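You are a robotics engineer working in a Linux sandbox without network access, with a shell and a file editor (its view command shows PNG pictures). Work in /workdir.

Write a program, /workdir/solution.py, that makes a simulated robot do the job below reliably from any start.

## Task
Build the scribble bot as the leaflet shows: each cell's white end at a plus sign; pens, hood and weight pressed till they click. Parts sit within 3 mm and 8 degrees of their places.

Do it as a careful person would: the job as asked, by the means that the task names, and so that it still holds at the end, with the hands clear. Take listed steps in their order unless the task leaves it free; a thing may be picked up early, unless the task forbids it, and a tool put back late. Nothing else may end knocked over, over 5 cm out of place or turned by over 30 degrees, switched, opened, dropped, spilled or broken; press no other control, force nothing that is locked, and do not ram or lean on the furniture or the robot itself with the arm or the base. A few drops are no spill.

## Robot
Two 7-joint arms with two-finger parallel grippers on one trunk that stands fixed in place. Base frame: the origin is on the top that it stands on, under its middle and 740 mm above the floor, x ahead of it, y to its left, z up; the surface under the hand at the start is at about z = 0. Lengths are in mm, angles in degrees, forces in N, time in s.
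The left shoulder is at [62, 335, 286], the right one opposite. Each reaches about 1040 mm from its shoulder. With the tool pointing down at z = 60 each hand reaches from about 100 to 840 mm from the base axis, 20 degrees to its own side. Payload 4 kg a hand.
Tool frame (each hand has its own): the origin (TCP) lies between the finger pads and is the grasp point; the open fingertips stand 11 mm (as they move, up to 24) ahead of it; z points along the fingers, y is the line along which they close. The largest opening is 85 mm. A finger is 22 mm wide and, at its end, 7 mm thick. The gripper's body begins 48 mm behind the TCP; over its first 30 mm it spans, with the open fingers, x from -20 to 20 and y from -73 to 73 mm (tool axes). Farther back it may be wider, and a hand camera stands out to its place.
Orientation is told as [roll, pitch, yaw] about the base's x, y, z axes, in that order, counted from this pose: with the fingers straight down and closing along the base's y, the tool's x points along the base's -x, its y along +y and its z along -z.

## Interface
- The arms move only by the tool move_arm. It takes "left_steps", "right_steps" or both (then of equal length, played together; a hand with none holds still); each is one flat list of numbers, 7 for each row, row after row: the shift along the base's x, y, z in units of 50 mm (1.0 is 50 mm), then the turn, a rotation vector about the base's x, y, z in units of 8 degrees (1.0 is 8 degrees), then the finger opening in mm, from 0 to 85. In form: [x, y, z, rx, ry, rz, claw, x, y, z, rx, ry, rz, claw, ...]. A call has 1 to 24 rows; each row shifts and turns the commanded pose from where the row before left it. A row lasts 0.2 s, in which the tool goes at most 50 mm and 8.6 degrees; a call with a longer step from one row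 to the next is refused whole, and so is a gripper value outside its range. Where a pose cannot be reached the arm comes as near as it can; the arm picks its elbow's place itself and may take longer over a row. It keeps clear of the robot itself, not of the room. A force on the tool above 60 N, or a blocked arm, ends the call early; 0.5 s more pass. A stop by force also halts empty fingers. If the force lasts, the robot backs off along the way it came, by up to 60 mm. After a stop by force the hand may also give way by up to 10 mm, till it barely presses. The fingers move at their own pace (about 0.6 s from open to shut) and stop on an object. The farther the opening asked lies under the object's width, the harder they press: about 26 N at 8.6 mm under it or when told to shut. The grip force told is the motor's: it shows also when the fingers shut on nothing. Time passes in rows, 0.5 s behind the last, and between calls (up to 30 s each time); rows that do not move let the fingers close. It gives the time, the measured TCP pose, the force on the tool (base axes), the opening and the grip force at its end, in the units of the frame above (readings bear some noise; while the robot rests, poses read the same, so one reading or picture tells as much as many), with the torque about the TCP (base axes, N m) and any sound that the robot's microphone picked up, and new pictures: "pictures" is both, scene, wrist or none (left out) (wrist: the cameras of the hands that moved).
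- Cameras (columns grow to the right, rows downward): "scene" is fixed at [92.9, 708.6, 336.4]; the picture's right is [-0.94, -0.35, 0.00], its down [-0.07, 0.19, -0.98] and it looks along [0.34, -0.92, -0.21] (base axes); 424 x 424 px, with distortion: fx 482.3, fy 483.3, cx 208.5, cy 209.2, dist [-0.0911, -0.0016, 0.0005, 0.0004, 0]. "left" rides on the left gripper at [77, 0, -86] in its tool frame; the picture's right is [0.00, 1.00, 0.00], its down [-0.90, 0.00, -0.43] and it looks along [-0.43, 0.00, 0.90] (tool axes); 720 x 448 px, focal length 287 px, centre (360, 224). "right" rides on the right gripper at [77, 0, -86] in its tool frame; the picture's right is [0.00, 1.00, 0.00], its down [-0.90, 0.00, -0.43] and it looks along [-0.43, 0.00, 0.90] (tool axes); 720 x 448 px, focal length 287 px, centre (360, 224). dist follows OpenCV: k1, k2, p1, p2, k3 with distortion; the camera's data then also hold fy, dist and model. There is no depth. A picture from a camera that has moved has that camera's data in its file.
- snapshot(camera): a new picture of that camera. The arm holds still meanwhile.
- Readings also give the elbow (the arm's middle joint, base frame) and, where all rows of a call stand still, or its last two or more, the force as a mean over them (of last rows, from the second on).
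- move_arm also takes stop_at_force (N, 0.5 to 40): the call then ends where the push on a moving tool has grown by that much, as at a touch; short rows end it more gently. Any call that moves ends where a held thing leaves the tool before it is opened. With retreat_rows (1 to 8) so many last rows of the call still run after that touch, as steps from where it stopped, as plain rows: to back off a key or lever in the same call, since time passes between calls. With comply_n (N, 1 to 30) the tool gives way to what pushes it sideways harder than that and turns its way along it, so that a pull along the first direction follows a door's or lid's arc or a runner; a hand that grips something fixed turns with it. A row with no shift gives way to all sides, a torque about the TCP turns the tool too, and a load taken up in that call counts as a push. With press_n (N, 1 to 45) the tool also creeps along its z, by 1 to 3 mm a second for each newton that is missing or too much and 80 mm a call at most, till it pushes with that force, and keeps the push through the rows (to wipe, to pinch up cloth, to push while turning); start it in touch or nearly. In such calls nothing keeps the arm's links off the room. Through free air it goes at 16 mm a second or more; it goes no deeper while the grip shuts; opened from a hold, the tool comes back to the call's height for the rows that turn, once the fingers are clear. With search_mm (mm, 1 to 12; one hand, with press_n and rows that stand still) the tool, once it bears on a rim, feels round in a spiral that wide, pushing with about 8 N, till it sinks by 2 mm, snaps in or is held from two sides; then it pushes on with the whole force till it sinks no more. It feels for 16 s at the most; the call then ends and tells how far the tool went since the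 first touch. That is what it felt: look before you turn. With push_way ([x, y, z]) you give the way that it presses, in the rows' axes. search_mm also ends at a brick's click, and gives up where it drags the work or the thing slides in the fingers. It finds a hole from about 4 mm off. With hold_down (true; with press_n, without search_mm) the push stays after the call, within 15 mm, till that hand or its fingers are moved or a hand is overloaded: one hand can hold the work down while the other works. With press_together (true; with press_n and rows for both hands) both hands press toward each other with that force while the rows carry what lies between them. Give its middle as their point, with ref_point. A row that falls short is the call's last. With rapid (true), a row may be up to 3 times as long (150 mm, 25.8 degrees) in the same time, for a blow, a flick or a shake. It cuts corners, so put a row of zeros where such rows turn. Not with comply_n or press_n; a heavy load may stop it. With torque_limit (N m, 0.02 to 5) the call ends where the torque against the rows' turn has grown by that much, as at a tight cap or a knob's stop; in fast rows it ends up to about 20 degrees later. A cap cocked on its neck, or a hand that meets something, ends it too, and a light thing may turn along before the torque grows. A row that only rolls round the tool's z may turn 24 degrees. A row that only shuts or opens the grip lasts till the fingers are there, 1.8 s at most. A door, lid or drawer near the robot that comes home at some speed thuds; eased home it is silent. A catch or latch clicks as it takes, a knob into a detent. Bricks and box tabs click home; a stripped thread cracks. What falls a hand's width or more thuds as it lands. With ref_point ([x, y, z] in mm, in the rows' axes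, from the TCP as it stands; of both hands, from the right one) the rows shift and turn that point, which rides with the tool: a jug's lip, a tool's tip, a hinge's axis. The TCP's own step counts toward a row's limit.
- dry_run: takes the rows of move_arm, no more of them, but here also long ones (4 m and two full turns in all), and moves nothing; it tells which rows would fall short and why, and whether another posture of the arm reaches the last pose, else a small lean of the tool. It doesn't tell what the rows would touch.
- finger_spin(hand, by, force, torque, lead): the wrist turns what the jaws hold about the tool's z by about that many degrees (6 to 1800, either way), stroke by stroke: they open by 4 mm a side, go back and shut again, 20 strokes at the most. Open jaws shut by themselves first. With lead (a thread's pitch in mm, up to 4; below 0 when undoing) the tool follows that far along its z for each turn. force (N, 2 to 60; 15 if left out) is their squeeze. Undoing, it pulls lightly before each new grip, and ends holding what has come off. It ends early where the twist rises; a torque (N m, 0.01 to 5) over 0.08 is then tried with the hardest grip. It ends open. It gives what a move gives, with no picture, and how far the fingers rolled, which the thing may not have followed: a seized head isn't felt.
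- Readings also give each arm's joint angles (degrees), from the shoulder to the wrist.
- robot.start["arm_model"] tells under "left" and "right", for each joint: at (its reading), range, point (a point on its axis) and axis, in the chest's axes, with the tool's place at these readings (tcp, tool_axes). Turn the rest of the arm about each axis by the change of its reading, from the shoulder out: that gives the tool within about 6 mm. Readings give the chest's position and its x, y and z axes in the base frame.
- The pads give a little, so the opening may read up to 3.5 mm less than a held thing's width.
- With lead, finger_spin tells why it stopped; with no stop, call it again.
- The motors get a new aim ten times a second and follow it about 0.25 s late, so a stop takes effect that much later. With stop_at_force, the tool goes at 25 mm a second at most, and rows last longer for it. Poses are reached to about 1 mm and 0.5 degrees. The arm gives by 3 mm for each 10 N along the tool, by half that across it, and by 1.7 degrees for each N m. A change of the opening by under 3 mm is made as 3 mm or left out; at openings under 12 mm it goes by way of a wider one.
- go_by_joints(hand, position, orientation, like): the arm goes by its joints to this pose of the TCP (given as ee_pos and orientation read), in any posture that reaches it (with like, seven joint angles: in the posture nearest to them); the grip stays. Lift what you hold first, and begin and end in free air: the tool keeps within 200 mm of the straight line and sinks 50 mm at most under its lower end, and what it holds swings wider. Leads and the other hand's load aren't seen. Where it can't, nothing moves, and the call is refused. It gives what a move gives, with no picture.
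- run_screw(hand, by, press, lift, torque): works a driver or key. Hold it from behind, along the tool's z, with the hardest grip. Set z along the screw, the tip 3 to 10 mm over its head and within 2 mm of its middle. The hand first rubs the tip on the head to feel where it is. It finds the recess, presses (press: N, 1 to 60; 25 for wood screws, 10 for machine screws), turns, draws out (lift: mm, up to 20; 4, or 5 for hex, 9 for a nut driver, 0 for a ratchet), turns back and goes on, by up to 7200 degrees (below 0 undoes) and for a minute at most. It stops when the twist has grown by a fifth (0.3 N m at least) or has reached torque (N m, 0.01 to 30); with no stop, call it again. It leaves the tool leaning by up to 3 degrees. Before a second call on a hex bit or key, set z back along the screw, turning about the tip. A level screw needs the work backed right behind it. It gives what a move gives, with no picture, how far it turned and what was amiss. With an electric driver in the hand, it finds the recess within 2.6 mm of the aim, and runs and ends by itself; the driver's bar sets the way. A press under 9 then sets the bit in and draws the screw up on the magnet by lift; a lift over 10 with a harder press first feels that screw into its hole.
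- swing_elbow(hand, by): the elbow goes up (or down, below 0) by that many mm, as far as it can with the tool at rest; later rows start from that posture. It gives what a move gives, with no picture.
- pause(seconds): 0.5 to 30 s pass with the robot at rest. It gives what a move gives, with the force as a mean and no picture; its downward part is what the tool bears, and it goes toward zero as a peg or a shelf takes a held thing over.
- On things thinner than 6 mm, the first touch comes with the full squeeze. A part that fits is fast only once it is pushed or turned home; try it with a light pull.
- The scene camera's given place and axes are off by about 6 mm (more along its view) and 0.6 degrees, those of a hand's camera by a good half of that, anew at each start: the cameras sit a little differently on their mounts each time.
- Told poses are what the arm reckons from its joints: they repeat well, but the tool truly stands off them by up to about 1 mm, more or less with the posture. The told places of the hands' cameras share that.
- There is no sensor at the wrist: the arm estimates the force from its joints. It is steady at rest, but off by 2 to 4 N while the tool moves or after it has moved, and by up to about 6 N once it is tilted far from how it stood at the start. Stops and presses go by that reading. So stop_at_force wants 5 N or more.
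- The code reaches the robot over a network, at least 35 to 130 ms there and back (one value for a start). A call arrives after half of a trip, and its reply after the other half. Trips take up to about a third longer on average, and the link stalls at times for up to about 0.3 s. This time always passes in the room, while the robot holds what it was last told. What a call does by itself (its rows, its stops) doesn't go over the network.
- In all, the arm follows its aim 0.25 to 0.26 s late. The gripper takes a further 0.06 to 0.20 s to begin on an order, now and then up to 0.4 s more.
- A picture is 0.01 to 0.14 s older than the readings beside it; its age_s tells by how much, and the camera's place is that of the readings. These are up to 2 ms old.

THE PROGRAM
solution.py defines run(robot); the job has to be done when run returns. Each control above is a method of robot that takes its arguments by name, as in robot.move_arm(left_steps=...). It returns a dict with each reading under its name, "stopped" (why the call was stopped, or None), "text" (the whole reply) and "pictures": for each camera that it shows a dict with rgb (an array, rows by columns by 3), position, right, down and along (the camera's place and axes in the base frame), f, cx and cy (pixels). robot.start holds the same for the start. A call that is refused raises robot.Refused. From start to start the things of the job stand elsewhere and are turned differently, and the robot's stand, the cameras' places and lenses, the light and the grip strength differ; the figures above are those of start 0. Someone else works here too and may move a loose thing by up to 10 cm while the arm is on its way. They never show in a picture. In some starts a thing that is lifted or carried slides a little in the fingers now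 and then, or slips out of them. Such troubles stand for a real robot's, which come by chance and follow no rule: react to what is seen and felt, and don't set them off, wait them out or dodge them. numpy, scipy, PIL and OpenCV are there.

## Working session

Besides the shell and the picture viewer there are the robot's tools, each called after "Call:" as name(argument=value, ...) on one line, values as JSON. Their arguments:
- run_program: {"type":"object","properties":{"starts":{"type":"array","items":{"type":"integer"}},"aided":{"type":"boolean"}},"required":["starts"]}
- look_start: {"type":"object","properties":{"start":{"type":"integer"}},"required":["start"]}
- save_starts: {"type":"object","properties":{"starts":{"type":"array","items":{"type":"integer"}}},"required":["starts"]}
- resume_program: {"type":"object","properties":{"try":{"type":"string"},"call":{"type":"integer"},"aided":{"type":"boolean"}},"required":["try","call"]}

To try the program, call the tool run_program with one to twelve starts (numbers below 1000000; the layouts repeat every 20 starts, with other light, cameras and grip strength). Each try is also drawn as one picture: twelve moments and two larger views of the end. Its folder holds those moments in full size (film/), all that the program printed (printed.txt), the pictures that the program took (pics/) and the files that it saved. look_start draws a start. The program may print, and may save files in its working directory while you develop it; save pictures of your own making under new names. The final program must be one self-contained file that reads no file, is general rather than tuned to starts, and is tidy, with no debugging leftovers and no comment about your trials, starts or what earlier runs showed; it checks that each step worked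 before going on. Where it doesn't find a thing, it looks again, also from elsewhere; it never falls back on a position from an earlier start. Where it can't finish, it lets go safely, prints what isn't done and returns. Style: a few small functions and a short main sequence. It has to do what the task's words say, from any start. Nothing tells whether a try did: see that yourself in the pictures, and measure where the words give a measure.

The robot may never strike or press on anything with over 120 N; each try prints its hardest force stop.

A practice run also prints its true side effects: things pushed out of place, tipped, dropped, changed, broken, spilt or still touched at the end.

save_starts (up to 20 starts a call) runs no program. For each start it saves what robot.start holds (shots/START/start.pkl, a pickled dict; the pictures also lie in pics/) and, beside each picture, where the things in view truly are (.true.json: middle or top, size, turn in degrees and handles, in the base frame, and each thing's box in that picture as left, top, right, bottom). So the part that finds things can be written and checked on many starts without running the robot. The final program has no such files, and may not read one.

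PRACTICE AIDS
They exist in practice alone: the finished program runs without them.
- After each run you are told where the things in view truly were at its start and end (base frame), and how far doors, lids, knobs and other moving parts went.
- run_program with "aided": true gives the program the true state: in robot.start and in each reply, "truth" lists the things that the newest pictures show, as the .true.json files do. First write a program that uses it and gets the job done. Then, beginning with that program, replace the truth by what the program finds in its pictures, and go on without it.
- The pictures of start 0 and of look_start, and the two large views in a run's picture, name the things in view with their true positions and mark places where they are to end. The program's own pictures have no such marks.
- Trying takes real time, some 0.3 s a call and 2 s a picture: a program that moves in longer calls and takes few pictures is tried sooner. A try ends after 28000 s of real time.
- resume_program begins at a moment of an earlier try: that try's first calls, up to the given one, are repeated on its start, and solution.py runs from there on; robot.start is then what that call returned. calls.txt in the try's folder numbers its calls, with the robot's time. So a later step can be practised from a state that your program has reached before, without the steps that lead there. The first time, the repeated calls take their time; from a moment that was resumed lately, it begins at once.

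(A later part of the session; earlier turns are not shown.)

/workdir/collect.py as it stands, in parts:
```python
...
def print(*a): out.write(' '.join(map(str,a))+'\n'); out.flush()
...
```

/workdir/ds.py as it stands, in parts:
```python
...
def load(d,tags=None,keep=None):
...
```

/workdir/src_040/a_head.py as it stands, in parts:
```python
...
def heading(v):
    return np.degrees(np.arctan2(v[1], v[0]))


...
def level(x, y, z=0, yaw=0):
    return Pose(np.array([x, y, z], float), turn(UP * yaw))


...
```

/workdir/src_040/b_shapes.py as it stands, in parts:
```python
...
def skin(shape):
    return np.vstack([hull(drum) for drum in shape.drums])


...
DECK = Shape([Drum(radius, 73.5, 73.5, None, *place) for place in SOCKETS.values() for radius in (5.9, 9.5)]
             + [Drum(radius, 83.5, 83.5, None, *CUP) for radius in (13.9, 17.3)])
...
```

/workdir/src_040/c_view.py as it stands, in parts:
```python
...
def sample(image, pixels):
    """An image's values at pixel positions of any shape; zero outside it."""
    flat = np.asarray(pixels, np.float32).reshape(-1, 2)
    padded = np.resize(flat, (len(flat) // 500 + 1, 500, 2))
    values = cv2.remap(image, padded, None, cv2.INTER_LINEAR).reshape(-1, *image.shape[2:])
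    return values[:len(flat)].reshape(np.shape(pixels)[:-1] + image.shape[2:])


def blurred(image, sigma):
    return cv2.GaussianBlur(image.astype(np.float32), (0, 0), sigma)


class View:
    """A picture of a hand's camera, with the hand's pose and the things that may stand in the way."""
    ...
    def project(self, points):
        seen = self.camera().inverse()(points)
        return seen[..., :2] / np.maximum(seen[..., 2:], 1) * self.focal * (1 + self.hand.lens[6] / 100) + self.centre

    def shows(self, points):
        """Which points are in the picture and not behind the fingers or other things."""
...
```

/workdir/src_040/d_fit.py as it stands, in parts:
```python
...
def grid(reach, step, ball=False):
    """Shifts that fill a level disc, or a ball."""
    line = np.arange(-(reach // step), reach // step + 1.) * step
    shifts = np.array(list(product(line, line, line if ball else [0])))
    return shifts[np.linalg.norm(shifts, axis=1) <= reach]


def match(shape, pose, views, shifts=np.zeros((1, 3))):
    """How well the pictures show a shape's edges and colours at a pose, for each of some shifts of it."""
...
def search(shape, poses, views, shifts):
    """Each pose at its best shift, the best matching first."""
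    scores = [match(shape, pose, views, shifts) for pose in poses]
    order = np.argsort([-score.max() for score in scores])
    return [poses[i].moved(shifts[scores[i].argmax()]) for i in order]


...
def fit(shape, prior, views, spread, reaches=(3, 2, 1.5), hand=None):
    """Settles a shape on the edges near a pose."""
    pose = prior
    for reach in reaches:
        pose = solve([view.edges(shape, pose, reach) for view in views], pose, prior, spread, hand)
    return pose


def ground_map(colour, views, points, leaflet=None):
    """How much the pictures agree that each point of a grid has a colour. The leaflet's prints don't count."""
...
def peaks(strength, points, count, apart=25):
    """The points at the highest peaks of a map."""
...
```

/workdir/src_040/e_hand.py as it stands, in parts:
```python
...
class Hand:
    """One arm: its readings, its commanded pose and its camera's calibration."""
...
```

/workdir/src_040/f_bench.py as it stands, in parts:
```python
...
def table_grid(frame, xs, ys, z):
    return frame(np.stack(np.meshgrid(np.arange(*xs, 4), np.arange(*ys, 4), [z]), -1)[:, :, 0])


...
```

View /workdir/keep/040_start505/pics/000_left.png

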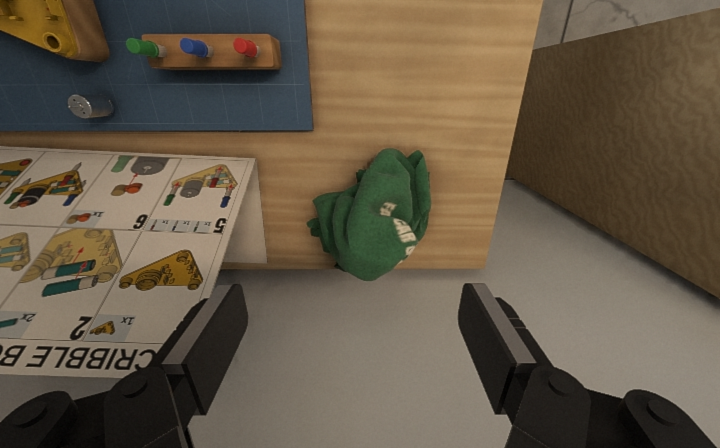

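```bash
cd /workdir && cat src/h_steps.py
```

```text
# ---------------------------------------------------------------- the steps

def pick(bench, grip):
    """Takes a part, after a last look at it. Tells whether the fingers have it."""
    hand, part = grip.hand, grip.part
    tool = part.pose @ grip.held.inverse()
    hand.move(opening=grip.hold.width + grip.play)
    if not (bench.bring(hand, tool) and hand.move(tool.moved(UP * 50))):
        return False
    views = [hand.look()]
    pose = fit(part.shape, search(part.shape, [part.pose], views, grid(5, 1))[0], views, (2, 2, 0.01, 0.01, 0.01, 3))
    if match(part.shape, pose, views)[0] > CONFIRMED:
        part.pose, tool = pose, pose @ grip.held.inverse()
    elif not part.missed(tool):  # at first it may have been moved; if it is found there again, it is only hidden
        return False
    if not (hand.move(tool.moved(UP * 35)) and hand.feel(tool, 8)):
        return False
    hand.move(opening=0)
    grip.held = hand.pose.inverse() @ part.pose
    return grip.firm()


def shove(bench, part, attempt):
    """Pushes a part out of a corner in which it cannot be gripped, unless it is caught in its seat."""
    part.misses.clear()
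    push = None if bench.at_seat(part) else plan_push(bench, part, attempt)
    if push:
        hand, first, last = push
        hand.move(opening=0)
        if bench.bring(hand, first) and hand.move(first.moved(UP * 50)) and hand.feel(first, 8) and hand.feel(last, 10):
            part.pose = part.pose.moved(last.p - first.p)
        hand.rise()


def carry(bench, grip, tool):
    """Takes a held part to above a tool pose, slowly and low, so that a slip does little harm."""
    hand, relief = grip.hand, bench.relief(grip.part)
    body = np.vstack([gripper(grip.hold.width), grip.held(skin(grip.part.shape))])
    for laps in (0, 1, -1):
        way = between(hand.aim.at_height(0), tool.at_height(0), 20, laps)
        height = 25 - min(relief.gaps(pose(body))[-1] for pose in way)
        if height < TRAVEL_HEIGHT and hand.follows([pose.at_height(height) for pose in way]):
            return (hand.move(hand.aim.at_height(height), step=25)
                    and hand.move(tool.at_height(height), step=20, laps=laps))
    return hand.travel(tool)


def measure_held(grip, view):
    """Measures how a part sits in the fingers. The farther it seems to have slipped, the plainer that must show."""
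    shape, point = grip.part.shape, np.array(grip.hold.point)
    shifts, swings = grid(17, 1)[:, [0, 2, 1]], np.arange(-92, 93, 4)
    doubts = np.add.outer(np.minimum(0.004 * abs(swings), 0.08),
                          np.linalg.norm(shifts @ view.tool.R.T * [0.008, 0.008, 0.004], axis=1))
    views = [copy(view)]
    views[0].tool = level(0, 0)
    held = grip.held.moved([0, -grip.held(point)[1], 0])
    swung = [held.turned_about(point, (0, by, 0)) for by in swings]
    best = np.unravel_index(np.argmax([match(shape, pose, views, shifts) for pose in swung] - doubts), doubts.shape)
    slid = fit(shape, swung[best[0]].moved(shifts[best[1]]), views, (1.5, 0.3, 1, 0.5, 3, 3))
    held = fit(shape, held, views, (1.5, 0.3, 0.5, 0.5, 2, 3))
    grip.held = slid if match(shape, slid, views)[0] - doubts[best] > match(shape, held, views)[0] + 0.12 else held


def measure_deck(bench, views):
    """Measures the deck again, as it has some play on its stand. Tells whether it is still there."""
    for view in views:
        view.screens += bench.screens()
    deck = fit(bench.assembly(), bench.deck, views, (1.5, 1.5, 0.01, 0.01, 0.01, 1), (4, 2, 1.5))
    if match(bench.assembly(), deck, views)[0] < GLIMPSED:
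        return False
    bench.deck = deck
    for part in bench.parts:
        if part.seated:
            part.pose = deck @ part.seat
    return True


def line_up(bench, grip, goal, clearance):
    """Brings a held part over its goal and measures both. Gives the tool pose that puts it there, or None."""
    hand, relative, planned = grip.hand, bench.deck.inverse() @ goal.pose, grip.tool(goal.pose)
    for height in (clearance + 35, clearance + 12):
        if not (hand.move(grip.tool(bench.deck @ relative).moved(UP * height), step=25) and grip.firm()):
            return None
        view = hand.look()
        measure_held(grip, view)
        view.screens.append((grip.part.shape, grip.pose()))
        if angle(grip.tool(goal.pose).axis, planned.axis) > 15 or goal.is_seat and not measure_deck(bench, [view]):
            return None
    return grip.tool(bench.deck @ relative)


def insert(bench, grip, goal):
    """Lowers a held part into its seat; a narrow one is probed for, straight down. Tells whether it went in."""
    hand, part = grip.hand, grip.part
    tool = line_up(bench, grip, goal, part.entry)
    for shift in sorted(grid(part.probing, 1.1), key=np.linalg.norm):
        if not (tool and hand.move(tool.moved(shift + UP * (part.entry + 4))) and grip.firm()):
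            break
        hand.feel(tool.moved(shift - 4 * UP))
        hand.press(10)
        if bench.catches() > 0 or hand.pose.p[2] - tool.p[2] < max(4, part.entry / 5) and grip.firm():
            return True
        hand.move(hand.aim.at_height(tool.p[2] + part.entry + 12), step=25)
    return False


def set_down(bench, grip, goal):
    """Lowers a held part onto the board. Tells whether it got there."""
    tool = line_up(bench, grip, goal, 0)
    if tool:
        grip.hand.feel(tool.moved(-UP))
    return bool(tool)


def let_go(grip, play):
    grip.hand.move(opening=grip.hold.width + play)
    grip.hand.rise()


def deliver(bench, grip, goal):
    """Puts a held part into its seat, or else down on the board, and notes where it should now be."""
    hand, part, placed = grip.hand, grip.part, False
    try:
        for attempt in range(1, 6):
            if goal and carry(bench, grip, grip.tool(goal.pose)):
                placed = insert(bench, grip, goal) if goal.is_seat else set_down(bench, grip, goal)
            if placed or not grip.firm():
                break
            _, goal = plan(bench, part, attempt, grip, to_seat=attempt < 4)
    finally:
        if not placed and grip.firm():
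            hand.feel(hand.aim.at_height(0))
        elif not placed:
            print(f'The {part.name} slipped from the fingers.')
        part.pose = grip.pose() if placed else grip.pose().at_height(30)
        let_go(grip, NARROW if placed and goal.is_seat else WIDE)


def shown_in_seat(bench, part, views):
    """Tells whether some pictures show a part straight in its seat. One with a catch may yet stand a little high."""
    shape, seat = part.shape, bench.deck @ part.seat
    for view in views:
        view.screens = bench.screens(part)
    turned = [seat.turned_about(middle(shape.drums[0]), UP * yaw) for yaw in ([0] if part.round else range(-24, 25, 3))]
    pose = fit(shape, search(shape, turned, views, grid(0, 1))[0], views, (2, 2, 2, 4, 4, 6), (4, 2, 1.5))
    straight = angle(pose.axis, seat.axis) < 7 if part.round else np.linalg.norm(turn_between(pose.R, seat.R)) < 6
    near = np.linalg.norm(pose.p - seat.p) < (3 if part.straddle is None else 4.5)
    return straight and near and match(shape, pose, views)[0] > CONFIRMED


def in_seat(bench, part):
    """Tells whether a part is to be seen in its seat, from one pair of sides or another."""
    return any(shown_in_seat(bench, part, bench.look_at(bench.deck(part.seat.p), around(2, start), (190,)))
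               for start in (30, 120))


def press_on(bench, part):
    """Presses on a part in its seat with the fingertips, harder and harder, till a catch is heard."""
    drum, relief, before = part.shape.drums[0], bench.relief(part), bench.catches()
    place = part.pose([drum.x, drum.y, drum.high + fingertips(part.straddle)])
    tools = [pointing_down(place, heading(bench.deck.R[:, 0]) + yaw) for yaw in range(0, 360, 30)]
    options = [(bench.effort(hand, place) + angle(tool.R[:, 0], hand.pose.R[:, 0]) / 30, hand, tool)
               for hand, tool in product(bench.hands, tools)
               if hand.reaches(tool) and relief.gaps(tool(gripper(part.straddle)))[0] > 0]
    for _, hand, tool in sorted(options, key=itemgetter(0))[:3]:
        if bench.catches() <= before and bench.bring(hand, tool) and hand.move(tool.moved(UP * 40), part.straddle):
            hand.feel(tool.moved(-3 * UP))
            for force in (22, 28, 35):
                if bench.catches() <= before:
                    hand.press(force)
            hand.rise()


def click_home(bench, part):
    """Presses a part home if it has a catch, and the earlier ones if one has popped. Tells whether they all hold."""
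    due = int(part.straddle is not None)
    for other in bench.parts:
        if other is part or other.seated and 'pop' in bench.sounds:
            if other.straddle is not None and bench.catches() < due:
                press_on(bench, other)
    return bench.catches() >= due


def install(bench, part):
    """Fetches a part and seats it; one that lies badly is first turned on the board."""
    bench.sounds.clear()
    for attempt in range(12):
        locate(bench, part, attempt)
        grip, goal = plan(bench, part, attempt)
        if not grip:
            shove(bench, part, attempt)
        elif pick(bench, grip):
            deliver(bench, grip, goal)
        else:
            part.misses.append(part.pose @ grip.held.inverse())
            let_go(grip, grip.play)
        if bench.catches() > 0 or bench.at_seat(part) and in_seat(bench, part):
            part.pose = bench.deck @ part.seat
            if not click_home(bench, part):
                raise Trouble(f'a catch does not hold as the {part.name} is seated')
            part.seated = True
            return
    raise Trouble(f'the {part.name} could not be seated')


def inspect(bench):
    """Looks the finished bot over, and puts back a cell that has come out."""
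    views = bench.look_at(bench.deck.p + UP * 80, around(3), (200,))
    measure_deck(bench, views)
    for part in bench.parts:
        if part.shape is not MOTOR:
            part.seated = shown_in_seat(bench, part, views) or in_seat(bench, part)
            if not part.seated and part.shape is CELL:
                install(bench, part)


def prepare(bench, start):
    """Finds the deck, calibrates the cameras on it and takes stock of the table."""
    find_deck(bench, start)
    views = [view for hand in bench.hands for view in calibrate(bench, hand)]
    bench.board = bench.deck
    bench.parts = kit(plus_ends(bench, views))
    views = survey(bench)
    find_furniture(bench, views)
    for part in bench.parts:
        update(bench, part, views, FOUND)


def run(robot):
    bench = Bench(robot)
    try:
        prepare(bench, robot.start)
        for part in bench.parts:
            install(bench, part)
        inspect(bench)
    except (Trouble, robot.Refused) as trouble:
        print(f'Stopped: {trouble}.')
    for hand in bench.hands:
        hand.rise(380)
    undone = [part.name for part in bench.parts if not part.seated]
    print('Not done: ' + ', '.join(undone) if undone else 'The scribble bot is built.')
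```

```bash
cd /workdir && grep -n "^DECK\b\|^DECK " -A8 src/b_shapes.py | head -40; grep -n "class Shape" -A14 src/*.py; grep -n "def skin" -A10 src/*.py; nproc
```

```text
116:DECK = Shape([Drum(radius, 73.5, 73.5, None, *place) for place in SOCKETS.values() for radius in (5.9, 9.5)]
117-             + [Drum(radius, 83.5, 83.5, None, *CUP) for radius in (13.9, 17.3)])
118-BOARD = Shape([], slab(0, 0, 150, 320, 12))
119-LEAFLET = Shape([], np.array([(0, -210, 2), (148, -210, 265), (148, 210, 265), (0, 210, 2)], float))
120-GROUNDS = (0, 12, 62.5)  # the tops of the table, the board and the deck's plate
121-
122-# What the hand has to keep clear of, as the tops of convex blocks.
123-DECK_BLOCKS = ([np.vstack([disc(*place, 14, 62.5) for place in SOCKETS.values()]), disc(*CUP, 20.5, 83.5)]
124-               + [disc(*place, 9.5, 73.5) for place in SOCKETS.values()]
src/b_shapes.py:40:def skin(shape):
src/b_shapes.py-41-    return np.vstack([hull(drum) for drum in shape.drums])
src/b_shapes.py-42-
src/b_shapes.py-43-
src/b_shapes.py-44-def lowest(shape, R):
src/b_shapes.py-45-    """How far a shape reaches under its origin when it is turned by R."""
src/b_shapes.py-46-    return -(skin(shape) @ R[2]).min()
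src/b_shapes.py-47-
src/b_shapes.py-48-
src/b_shapes.py-49-def hidden(shape, points, eye):
src/b_shapes.py-50-    """Which points a shape's drums hide from an eye, all in the shape's frame."""
2
```

Call:
save_starts(starts=[600,601,602,603,604,605,606,607,608,609,610,611,612,613,614,615,616,617,618,619])

```text
shots/600: start.pkl, pics/000_scene.true.json, pics/000_right.true.json, pics/000_left.true.json
shots/601: start.pkl, pics/000_scene.true.json, pics/000_right.true.json, pics/000_left.true.json
shots/602: start.pkl, pics/000_scene.true.json, pics/000_right.true.json, pics/000_left.true.json
shots/603: start.pkl, pics/000_scene.true.json, pics/000_right.true.json, pics/000_left.true.json
shots/604: start.pkl, pics/000_scene.true.json, pics/000_right.true.json, pics/000_left.true.json
shots/605: start.pkl, pics/000_scene.true.json, pics/000_right.true.json, pics/000_left.true.json
shots/606: start.pkl, pics/000_scene.true.json, pics/000_right.true.json, pics/000_left.true.json
shots/607: start.pkl, pics/000_scene.true.json, pics/000_right.true.json, pics/000_left.true.json
shots/608: start.pkl, pics/000_scene.true.json, pics/000_right.true.json, pics/000_left.true.json
shots/609: start.pkl, pics/000_scene.true.json, pics/000_right.true.json, pics/000_left.true.json
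shots/610: start.pkl, pics/000_scene.true.json, pics/000_right.true.json, pics/000_left.true.json
shots/611: start.pkl, pics/000_scene.true.json, pics/000_right.true.json, pics/000_left.true.json
shots/612: start.pkl, pics/000_scene.true.json, pics/000_right.true.json, pics/000_left.true.json
shots/613: start.pkl, pics/000_scene.true.json, pics/000_right.true.json, pics/000_left.true.json
shots/614: start.pkl, pics/000_scene.true.json, pics/000_right.true.json, pics/000_left.true.json
shots/615: start.pkl, pics/000_scene.true.json, pics/000_right.true.json, pics/000_left.true.json
shots/616: start.pkl, pics/000_scene.true.json, pics/000_right.true.json, pics/000_left.true.json
shots/617: start.pkl, pics/000_scene.true.json, pics/000_right.true.json, pics/000_left.true.json
shots/618: start.pkl, pics/000_scene.true.json, pics/000_right.true.json, pics/000_left.true.json
shots/619: start.pkl, pics/000_scene.true.json, pics/000_right.true.json, pics/000_left.true.json
```

Call:
save_starts(starts=[620,621,622,623,624,625,626,627,628,629,630,631,632,633,634,635,636,637,638,639])

```text
shots/620: start.pkl, pics/000_scene.true.json, pics/000_right.true.json, pics/000_left.true.json
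shots/621: start.pkl, pics/000_scene.true.json, pics/000_right.true.json, pics/000_left.true.json
shots/622: start.pkl, pics/000_scene.true.json, pics/000_right.true.json, pics/000_left.true.json
shots/623: start.pkl, pics/000_scene.true.json, pics/000_right.true.json, pics/000_left.true.json
shots/624: start.pkl, pics/000_scene.true.json, pics/000_right.true.json, pics/000_left.true.json
shots/625: start.pkl, pics/000_scene.true.json, pics/000_right.true.json, pics/000_left.true.json
shots/626: start.pkl, pics/000_scene.true.json, pics/000_right.true.json, pics/000_left.true.json
shots/627: start.pkl, pics/000_scene.true.json, pics/000_right.true.json, pics/000_left.true.json
shots/628: start.pkl, pics/000_scene.true.json, pics/000_right.true.json, pics/000_left.true.json
shots/629: start.pkl, pics/000_scene.true.json, pics/000_right.true.json, pics/000_left.true.json
shots/630: start.pkl, pics/000_scene.true.json, pics/000_right.true.json, pics/000_left.true.json
shots/631: start.pkl, pics/000_scene.true.json, pics/000_right.true.json, pics/000_left.true.json
shots/632: start.pkl, pics/000_scene.true.json, pics/000_right.true.json, pics/000_left.true.json
shots/633: start.pkl, pics/000_scene.true.json, pics/000_right.true.json, pics/000_left.true.json
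shots/634: start.pkl, pics/000_scene.true.json, pics/000_right.true.json, pics/000_left.true.json
shots/635: start.pkl, pics/000_scene.true.json, pics/000_right.true.json, pics/000_left.true.json
shots/636: start.pkl, pics/000_scene.true.json, pics/000_right.true.json, pics/000_left.true.json
shots/637: start.pkl, pics/000_scene.true.json, pics/000_right.true.json, pics/000_left.true.json
shots/638: start.pkl, pics/000_scene.true.json, pics/000_right.true.json, pics/000_left.true.json
shots/639: start.pkl, pics/000_scene.true.json, pics/000_right.true.json, pics/000_left.true.json
```

Call:
save_starts(starts=[640,641,642,643,644,645,646,647,648,649,650,651,652,653,654,655,656,657,658,659])

```text
shots/640: start.pkl, pics/000_scene.true.json, pics/000_right.true.json, pics/000_left.true.json
shots/641: start.pkl, pics/000_scene.true.json, pics/000_right.true.json, pics/000_left.true.json
shots/642: start.pkl, pics/000_scene.true.json, pics/000_right.true.json, pics/000_left.true.json
shots/643: start.pkl, pics/000_scene.true.json, pics/000_right.true.json, pics/000_left.true.json
shots/644: start.pkl, pics/000_scene.true.json, pics/000_right.true.json, pics/000_left.true.json
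shots/645: start.pkl, pics/000_scene.true.json, pics/000_right.true.json, pics/000_left.true.json
shots/646: start.pkl, pics/000_scene.true.json, pics/000_right.true.json, pics/000_left.true.json
shots/647: start.pkl, pics/000_scene.true.json, pics/000_right.true.json, pics/000_left.true.json
shots/648: start.pkl, pics/000_scene.true.json, pics/000_right.true.json, pics/000_left.true.json
shots/649: start.pkl, pics/000_scene.true.json, pics/000_right.true.json, pics/000_left.true.json
shots/650: start.pkl, pics/000_scene.true.json, pics/000_right.true.json, pics/000_left.true.json
shots/651: start.pkl, pics/000_scene.true.json, pics/000_right.true.json, pics/000_left.true.json
shots/652: start.pkl, pics/000_scene.true.json, pics/000_right.true.json, pics/000_left.true.json
shots/653: start.pkl, pics/000_scene.true.json, pics/000_right.true.json, pics/000_left.true.json
shots/654: start.pkl, pics/000_scene.true.json, pics/000_right.true.json, pics/000_left.true.json
shots/655: start.pkl, pics/000_scene.true.json, pics/000_right.true.json, pics/000_left.true.json
shots/656: start.pkl, pics/000_scene.true.json, pics/000_right.true.json, pics/000_left.true.json
shots/657: start.pkl, pics/000_scene.true.json, pics/000_right.true.json, pics/000_left.true.json
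shots/658: start.pkl, pics/000_scene.true.json, pics/000_right.true.json, pics/000_left.true.json
shots/659: start.pkl, pics/000_scene.true.json, pics/000_right.true.json, pics/000_left.true.json
```

```bash
cd /workdir && cat > t61.py <<'E'
from ds import *
import json
from multiprocessing import Pool
cv2.setNumThreads(1)
def one(n):
    st=pickle.load(open(f'shots/{n}/start.pkl','rb')); rob=types.SimpleNamespace(start=st); out=[]
    T=[t for c in ('scene','left','right') for t in (lambda j:j if isinstance(j,list) else j['things'])(json.load(open(f'shots/{n}/pics/000_{c}.true.json')))]
    c=np.array([t for t in T if 'board' in t['name']][0]['centre'])*[1,1,0]
    for s in ('left','right'):
        h=Hand(rob,s,[]); view=View(h,st['pictures'][s])
        points = table_grid(level(0, 0), (150, 600), (-450, 450), 62)
        strength = blurred(ground_map('yellow', [view], points), 5) * blurred(ground_map('board', [view], points), 20)
        r=f'{s[0]} true-shown {view.shows(skin(DECK)+c).mean():.2f}'
        for place in peaks(3 * strength, points, 2):
            poses = [level(*place[:2], yaw=yaw) for yaw in range(-24, 25, 4)]
            pose = fit(DECK, search(DECK, poses, [view], grid(32, 2))[0], [view], (5, 5, 6, 0.1, 0.1, 3))
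            m=match(DECK, pose, [view])[0]
            if m>0.45: r+=f' [m {m:.2f} sh {view.shows(pose(skin(DECK))).mean():.2f} e {np.linalg.norm((pose.p-c)[:2]):.0f} y {heading(pose.R[:,0]):.1f}]'
        out.append(r.ljust(58))
    return f'{n} '+' '.join(out)
if __name__=='__main__':
    with Pool(2) as p:
        for r in p.imap(one,[505]+list(range(600,660))): print(r.rstrip())
E
time python3 t61.py
```

```text
505 l true-shown 0.21 [m 0.56 sh 0.21 e 21 y 12.2]             r true-shown 1.00 [m 0.66 sh 1.00 e 1 y -0.4] [m 0.66 sh 1.00 e 1 y -0.4]
600 l true-shown 0.89 [m 0.75 sh 0.87 e 4 y -0.2] [m 0.75 sh 0.87 e 4 y -0.2] r true-shown 1.00 [m 0.74 sh 1.00 e 4 y 0.1] [m 0.74 sh 1.00 e 4 y 0.1]
601 l true-shown 1.00 [m 0.72 sh 1.00 e 5 y 0.4]               r true-shown 1.00 [m 0.73 sh 1.00 e 4 y -0.1] [m 0.73 sh 1.00 e 4 y -0.1]
602 l true-shown 0.91 [m 0.75 sh 0.91 e 7 y 0.3] [m 0.54 sh 0.91 e 4 y 0.2] r true-shown 0.89 [m 0.57 sh 0.89 e 6 y 0.9] [m 0.75 sh 0.89 e 2 y -0.3]
603 l true-shown 0.21                                          r true-shown 1.00 [m 0.75 sh 1.00 e 4 y -0.3] [m 0.75 sh 1.00 e 4 y -0.3]
604 l true-shown 1.00 [m 0.75 sh 1.00 e 5 y -0.1] [m 0.75 sh 1.00 e 5 y -0.1] r true-shown 1.00 [m 0.73 sh 1.00 e 2 y -0.0] [m 0.73 sh 1.00 e 2 y -0.0]
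605 l true-shown 1.00 [m 0.71 sh 0.98 e 2 y 0.1] [m 0.71 sh 0.98 e 2 y 0.1] r true-shown 0.94 [m 0.72 sh 0.94 e 1 y 0.1] [m 0.72 sh 0.94 e 1 y 0.1]
606 l true-shown 0.00                                          r true-shown 1.00 [m 0.75 sh 1.00 e 5 y 0.1] [m 0.75 sh 1.00 e 5 y 0.1]
607 l true-shown 0.00                                          r true-shown 1.00
608 l true-shown 0.91 [m 0.74 sh 0.83 e 7 y -0.2] [m 0.74 sh 0.83 e 7 y -0.2] r true-shown 0.94 [m 0.70 sh 0.96 e 2 y -0.2] [m 0.70 sh 0.96 e 2 y -0.3]
609 l true-shown 0.99 [m 0.75 sh 0.97 e 6 y -0.1] [m 0.75 sh 0.97 e 6 y -0.1] r true-shown 1.00 [m 0.74 sh 1.00 e 6 y -0.1] [m 0.74 sh 1.00 e 6 y -0.1]
610 l true-shown 1.00 [m 0.50 sh 1.00 e 6 y -0.6] [m 0.67 sh 1.00 e 6 y -0.3] r true-shown 0.98 [m 0.72 sh 0.99 e 2 y 0.1] [m 0.72 sh 0.99 e 2 y 0.1]
611 l true-shown 1.00 [m 0.64 sh 1.00 e 7 y -0.1] [m 0.64 sh 1.00 e 7 y -0.1] r true-shown 1.00 [m 0.74 sh 1.00 e 4 y -0.2] [m 0.74 sh 1.00 e 4 y -0.2]
612 l true-shown 1.00 [m 0.74 sh 1.00 e 3 y 0.2] [m 0.74 sh 1.00 e 3 y 0.2] r true-shown 0.79 [m 0.76 sh 0.79 e 1 y -0.6] [m 0.76 sh 0.79 e 1 y -0.6]
613 l true-shown 1.00 [m 0.72 sh 1.00 e 3 y 0.1] [m 0.72 sh 1.00 e 3 y 0.1] r true-shown 1.00 [m 0.76 sh 1.00 e 2 y 0.2] [m 0.76 sh 1.00 e 2 y 0.2]
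614 l true-shown 0.21                                          r true-shown 0.87 [m 0.69 sh 0.84 e 3 y -0.2]
615 l true-shown 0.00                                          r true-shown 1.00 [m 0.74 sh 1.00 e 2 y -0.2]
616 l true-shown 0.21 [m 0.53 sh 0.21 e 12 y 7.7]              r true-shown 1.00 [m 0.74 sh 1.00 e 3 y 0.1] [m 0.74 sh 1.00 e 3 y 0.1]
617 l true-shown 0.79 [m 0.69 sh 0.79 e 3 y 0.1] [m 0.69 sh 0.79 e 3 y 0.1] r true-shown 1.00 [m 0.73 sh 1.00 e 7 y -0.1] [m 0.73 sh 1.00 e 7 y -0.1]
618 l true-shown 0.21 [m 0.54 sh 0.23 e 9 y 6.6]               r true-shown 1.00 [m 0.71 sh 1.00 e 2 y -0.0] [m 0.71 sh 1.00 e 2 y -0.0]
619 l true-shown 0.79 [m 0.73 sh 0.79 e 3 y -0.1] [m 0.73 sh 0.79 e 3 y -0.1] r true-shown 1.00 [m 0.73 sh 1.00 e 3 y 0.3] [m 0.73 sh 1.00 e 3 y 0.3]
620 l true-shown 1.00 [m 0.71 sh 1.00 e 5 y 0.1] [m 0.71 sh 1.00 e 5 y 0.1] r true-shown 0.00
621 l true-shown 1.00 [m 0.71 sh 1.00 e 3 y -0.2] [m 0.61 sh 1.00 e 8 y -0.1] r true-shown 1.00 [m 0.74 sh 1.00 e 2 y 0.2] [m 0.74 sh 1.00 e 2 y 0.2]
622 l true-shown 0.97 [m 0.71 sh 1.00 e 2 y -0.3] [m 0.71 sh 1.00 e 2 y -0.3] r true-shown 1.00 [m 0.73 sh 1.00 e 4 y 0.1] [m 0.73 sh 1.00 e 4 y 0.1]
623 l true-shown 0.62 [m 0.66 sh 0.59 e 2 y 0.4]               r true-shown 1.00 [m 0.75 sh 1.00 e 4 y 0.2] [m 0.75 sh 1.00 e 4 y 0.2]
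624 l true-shown 1.00 [m 0.74 sh 1.00 e 4 y 0.0] [m 0.74 sh 1.00 e 4 y 0.0] r true-shown 1.00 [m 0.76 sh 1.00 e 5 y 0.2] [m 0.76 sh 1.00 e 5 y 0.2]
625 l true-shown 0.03                                          r true-shown 1.00 [m 0.74 sh 1.00 e 2 y -0.2] [m 0.74 sh 1.00 e 2 y -0.2]
626 l true-shown 0.21 [m 0.52 sh 0.21 e 13 y 7.9]              r true-shown 0.21
627 l true-shown 0.87 [m 0.73 sh 0.85 e 3 y -0.1] [m 0.73 sh 0.85 e 3 y -0.1] r true-shown 1.00 [m 0.71 sh 1.00 e 5 y -0.1] [m 0.71 sh 1.00 e 5 y -0.1]
628 l true-shown 1.00 [m 0.70 sh 1.00 e 3 y 0.1] [m 0.70 sh 1.00 e 3 y 0.1] r true-shown 0.98 [m 0.72 sh 0.92 e 6 y 0.1] [m 0.72 sh 0.92 e 6 y 0.1]
629 l true-shown 1.00 [m 0.74 sh 1.00 e 3 y 0.3] [m 0.74 sh 1.00 e 3 y 0.3] r true-shown 1.00 [m 0.72 sh 1.00 e 4 y 0.2] [m 0.72 sh 1.00 e 4 y 0.2]
630 l true-shown 1.00 [m 0.68 sh 1.00 e 1 y -0.2] [m 0.68 sh 1.00 e 1 y -0.2] r true-shown 0.85 [m 0.72 sh 0.82 e 2 y -0.1] [m 0.72 sh 0.82 e 2 y -0.1]
631 l true-shown 0.41 [m 0.70 sh 0.44 e 4 y -0.0]              r true-shown 0.82 [m 0.72 sh 0.82 e 2 y -0.1] [m 0.72 sh 0.82 e 2 y -0.1]
632 l true-shown 1.00 [m 0.74 sh 1.00 e 3 y 0.1] [m 0.74 sh 1.00 e 3 y 0.1] r true-shown 1.00 [m 0.75 sh 1.00 e 1 y 0.0] [m 0.75 sh 1.00 e 1 y 0.0]
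633 l true-shown 0.56 [m 0.72 sh 0.51 e 4 y -0.2]              r true-shown 1.00 [m 0.63 sh 1.00 e 7 y 0.1] [m 0.63 sh 1.00 e 7 y 0.1]
634 l true-shown 1.00 [m 0.69 sh 1.00 e 4 y -0.3] [m 0.69 sh 1.00 e 4 y -0.3] r true-shown 1.00 [m 0.72 sh 1.00 e 9 y -0.4] [m 0.72 sh 1.00 e 9 y -0.4]
635 l true-shown 0.00                                          r true-shown 1.00 [m 0.77 sh 1.00 e 8 y 0.4] [m 0.77 sh 1.00 e 8 y 0.4]
636 l true-shown 0.01                                          r true-shown 0.22
637 l true-shown 0.13                                          r true-shown 1.00 [m 0.71 sh 1.00 e 1 y -0.1] [m 0.71 sh 1.00 e 1 y -0.1]
638 l true-shown 1.00 [m 0.74 sh 1.00 e 5 y -0.2] [m 0.74 sh 1.00 e 5 y -0.2] r true-shown 1.00 [m 0.72 sh 1.00 e 7 y -0.1] [m 0.72 sh 1.00 e 7 y -0.1]
639 l true-shown 1.00 [m 0.72 sh 1.00 e 4 y -0.2] [m 0.72 sh 1.00 e 4 y -0.2] r true-shown 0.79 [m 0.75 sh 0.79 e 3 y 0.3] [m 0.75 sh 0.79 e 3 y 0.3]
640 l true-shown 1.00 [m 0.74 sh 1.00 e 1 y -0.1] [m 0.74 sh 1.00 e 1 y -0.1] r true-shown 1.00 [m 0.73 sh 1.00 e 4 y -0.1] [m 0.73 sh 1.00 e 4 y -0.1]
641 l true-shown 1.00 [m 0.73 sh 1.00 e 3 y 0.2] [m 0.73 sh 1.00 e 3 y 0.2] r true-shown 1.00 [m 0.71 sh 1.00 e 2 y -0.1] [m 0.71 sh 1.00 e 2 y -0.1]
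642 l true-shown 1.00 [m 0.72 sh 1.00 e 4 y -0.2] [m 0.72 sh 1.00 e 4 y -0.2] r true-shown 0.81 [m 0.75 sh 0.81 e 5 y -0.0] [m 0.75 sh 0.81 e 4 y 0.1]
643 l true-shown 0.91 [m 0.69 sh 0.89 e 2 y 0.2]               r true-shown 1.00 [m 0.74 sh 1.00 e 1 y 0.4] [m 0.74 sh 1.00 e 1 y 0.4]
644 l true-shown 0.87 [m 0.73 sh 0.91 e 4 y -0.3] [m 0.73 sh 0.91 e 4 y -0.3] r true-shown 0.97 [m 0.72 sh 0.94 e 3 y -0.4] [m 0.72 sh 0.94 e 3 y -0.4]
645 l true-shown 0.35 [m 0.61 sh 0.27 e 5 y 0.1]               r true-shown 0.91 [m 0.73 sh 0.90 e 1 y 0.0] [m 0.73 sh 0.90 e 1 y 0.0]
646 l true-shown 0.28                                          r true-shown 0.21
647 l true-shown 0.21 [m 0.50 sh 0.21 e 10 y 7.4]              r true-shown 1.00 [m 0.70 sh 1.00 e 2 y -0.2] [m 0.70 sh 1.00 e 2 y -0.2]
648 l true-shown 0.93 [m 0.71 sh 0.93 e 1 y -0.1] [m 0.71 sh 0.93 e 1 y -0.1] r true-shown 1.00 [m 0.74 sh 1.00 e 6 y -0.2] [m 0.74 sh 1.00 e 6 y -0.2]
649 l true-shown 1.00 [m 0.74 sh 1.00 e 5 y -0.5] [m 0.48 sh 1.00 e 2 y -0.4] r true-shown 0.82 [m 0.75 sh 0.84 e 2 y -0.2] [m 0.75 sh 0.84 e 2 y -0.2]
650 l true-shown 0.41 [m 0.65 sh 0.35 e 4 y -0.2]              r true-shown 1.00 [m 0.72 sh 1.00 e 3 y -0.1] [m 0.72 sh 1.00 e 3 y -0.1]
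651 l true-shown 1.00 [m 0.70 sh 1.00 e 6 y -0.4] [m 0.70 sh 1.00 e 6 y -0.4] r true-shown 0.91 [m 0.74 sh 0.89 e 1 y 0.0]
652 l true-shown 0.98 [m 0.73 sh 1.00 e 5 y 0.2] [m 0.73 sh 1.00 e 5 y 0.2] r true-shown 1.00 [m 0.75 sh 1.00 e 2 y -0.0] [m 0.75 sh 1.00 e 2 y -0.0]
653 l true-shown 1.00 [m 0.72 sh 1.00 e 7 y 0.0] [m 0.72 sh 1.00 e 7 y 0.0] r true-shown 1.00 [m 0.72 sh 1.00 e 3 y 0.1] [m 0.72 sh 1.00 e 3 y 0.1]
654 l true-shown 0.73 [m 0.74 sh 0.75 e 4 y -0.3]              r true-shown 0.21
655 l true-shown 0.79 [m 0.76 sh 0.79 e 6 y 0.0] [m 0.76 sh 0.79 e 6 y 0.0] r true-shown 0.00
656 l true-shown 0.21                                          r true-shown 0.21
657 l true-shown 1.00 [m 0.69 sh 1.00 e 3 y -0.1]              r true-shown 1.00 [m 0.75 sh 1.00 e 6 y 0.1] [m 0.75 sh 1.00 e 6 y 0.1]
658 l true-shown 0.73 [m 0.69 sh 0.73 e 1 y 0.3]               r true-shown 0.79 [m 0.75 sh 0.79 e 2 y -0.2]
659 l true-shown 0.55 [m 0.63 sh 0.68 e 12 y -1.0] [m 0.71 sh 0.69 e 4 y -0.1] r true-shown 0.82 [m 0.75 sh 0.87 e 4 y 0.2]
real	0m30.038s
user	0m57.692s
sys	0m1.293s
```

View /workdir/shots/607/pics/000_right.png

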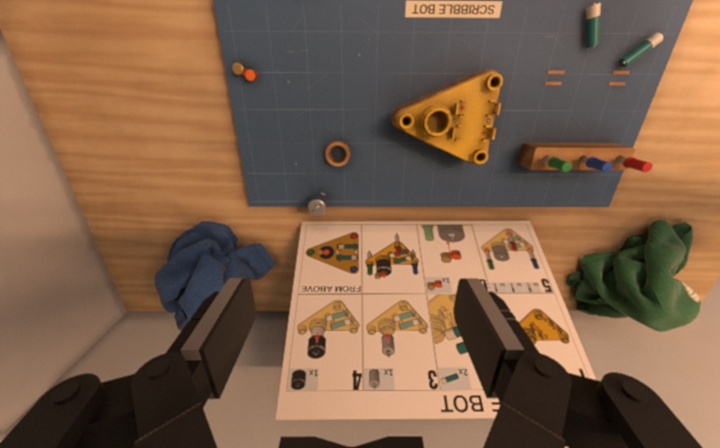

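```bash
cd /workdir && cat > t62.py <<'E'
from ds import *
import json
R=[]
for n in list(range(20))+[505]+list(range(600,660)):
    st=pickle.load(open(f'shots/{n}/start.pkl','rb')); rob=types.SimpleNamespace(start=st); out=[]
    T=[t for c in ('scene','left','right') for t in (lambda j:j if isinstance(j,list) else j['things'])(json.load(open(f'shots/{n}/pics/000_{c}.true.json')))]
    c=np.array([t for t in T if 'board' in t['name']][0]['centre'])*[1,1,0]
    for s in ('left','right'):
        h=Hand(rob,s,[]); v=View(h,st['pictures'][s])
        P=table_grid(level(*c[:2]),(-140,140),(-300,300),12).reshape(-1,3); P=P[v.shows(P)]
        G=table_grid(level(0, 0), (150, 600), (-450, 450), 62).reshape(-1,3); G=G[v.shows(G)]
        if len(P)<3000: continue
        t=np.median(sample(v.tones,v.project(P)),0); g=sample(v.tones,v.project(G)); g=np.median(g[g[:,0]<g[:,1]],0)
        D=np.array([c+[x,y,62.5] for x in (-10,0,10) for y in (0,3,6)]+[c+[0,-45,62.5],c+[28,40,62.5],c+[-28,40,62.5]]); D=D[v.shows(D)]
        y=np.median(sample(v.tones,v.project(D)),0)-t if len(D)>5 else np.full(3,np.nan)
        R.append(np.r_[n,t,t[1]-t[0],g-t,y])
R=np.array(R); print(len(R)); print('n, tone(3), b-r, est-true(3), yellow(3)')
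for q in (0,2,10,50,90,98,100): print(q,np.nanpercentile(R[:,1:],q,axis=0))
print(R[np.argsort(R[:,4])[:6]]); print(R[np.argsort(R[:,4])[-3:]]); print(R[np.argsort(-abs(R[:,5:7]).max(1))[:4]])
E
python3 t62.py
```

```text
154
n, tone(3), b-r, est-true(3), yellow(3)
0 [-0.29 -0.01  3.95 -0.04 -0.06 -0.   -0.11  0.4  -1.79 -1.01]
2 [-0.24  0.06  4.02  0.14 -0.03  0.   -0.08  0.41 -1.55 -0.46]
10 [-0.21  0.08  4.1   0.21 -0.03  0.   -0.05  0.43 -1.44 -0.28]
50 [-0.17  0.12  4.32  0.29 -0.02  0.01 -0.02  0.47 -1.22 -0.09]
90 [-0.12  0.17  4.49  0.37 -0.01  0.02 -0.01  0.51 -0.99  0.12]
98 [-0.09  0.18  4.58  0.42 -0.01  0.02  0.    0.52 -0.87  0.22]
100 [ 0.03  0.23  4.63  0.5  -0.01  0.06  0.01  0.53 -0.84  0.38]
[[636.     0.03  -0.01   4.42  -0.04  -0.06   0.06  -0.06    nan    nan    nan]
 [607.     0.03   0.01   4.39  -0.03  -0.04   0.03  -0.04   0.42  -1.03  -0.03]
 [642.    -0.09   0.05   4.41   0.14  -0.02   0.02  -0.02   0.49  -1.25  -0.33]
 [ 14.    -0.06   0.07   4.07   0.14  -0.02   0.02  -0.01    nan    nan    nan]
 [635.    -0.1    0.07   4.48   0.16  -0.02   0.01  -0.01   0.49  -1.54  -0.71]
 [659.    -0.1    0.07   4.28   0.17  -0.02   0.02  -0.02   0.41  -0.85   0.24]]
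[[609.    -0.25   0.18   4.3    0.43  -0.01   0.    -0.05   0.47  -1.14  -0.  ]
 [610.    -0.29   0.18   4.35   0.46  -0.02   0.    -0.02   0.5   -1.31  -0.14]
 [ 11.    -0.27   0.23   4.1    0.5   -0.02   0.    -0.02   0.5   -1.33  -0.22]]
[[636.     0.03  -0.01   4.42  -0.04  -0.06   0.06  -0.06    nan    nan    nan]
 [607.     0.03   0.01   4.39  -0.03  -0.04   0.03  -0.04   0.42  -1.03  -0.03]
 [656.    -0.2    0.15   4.08   0.35  -0.04   0.02  -0.06    nan    nan    nan]
 [505.    -0.16   0.11   4.15   0.27  -0.03   0.02  -0.06   0.45  -1.07  -0.18]]
```

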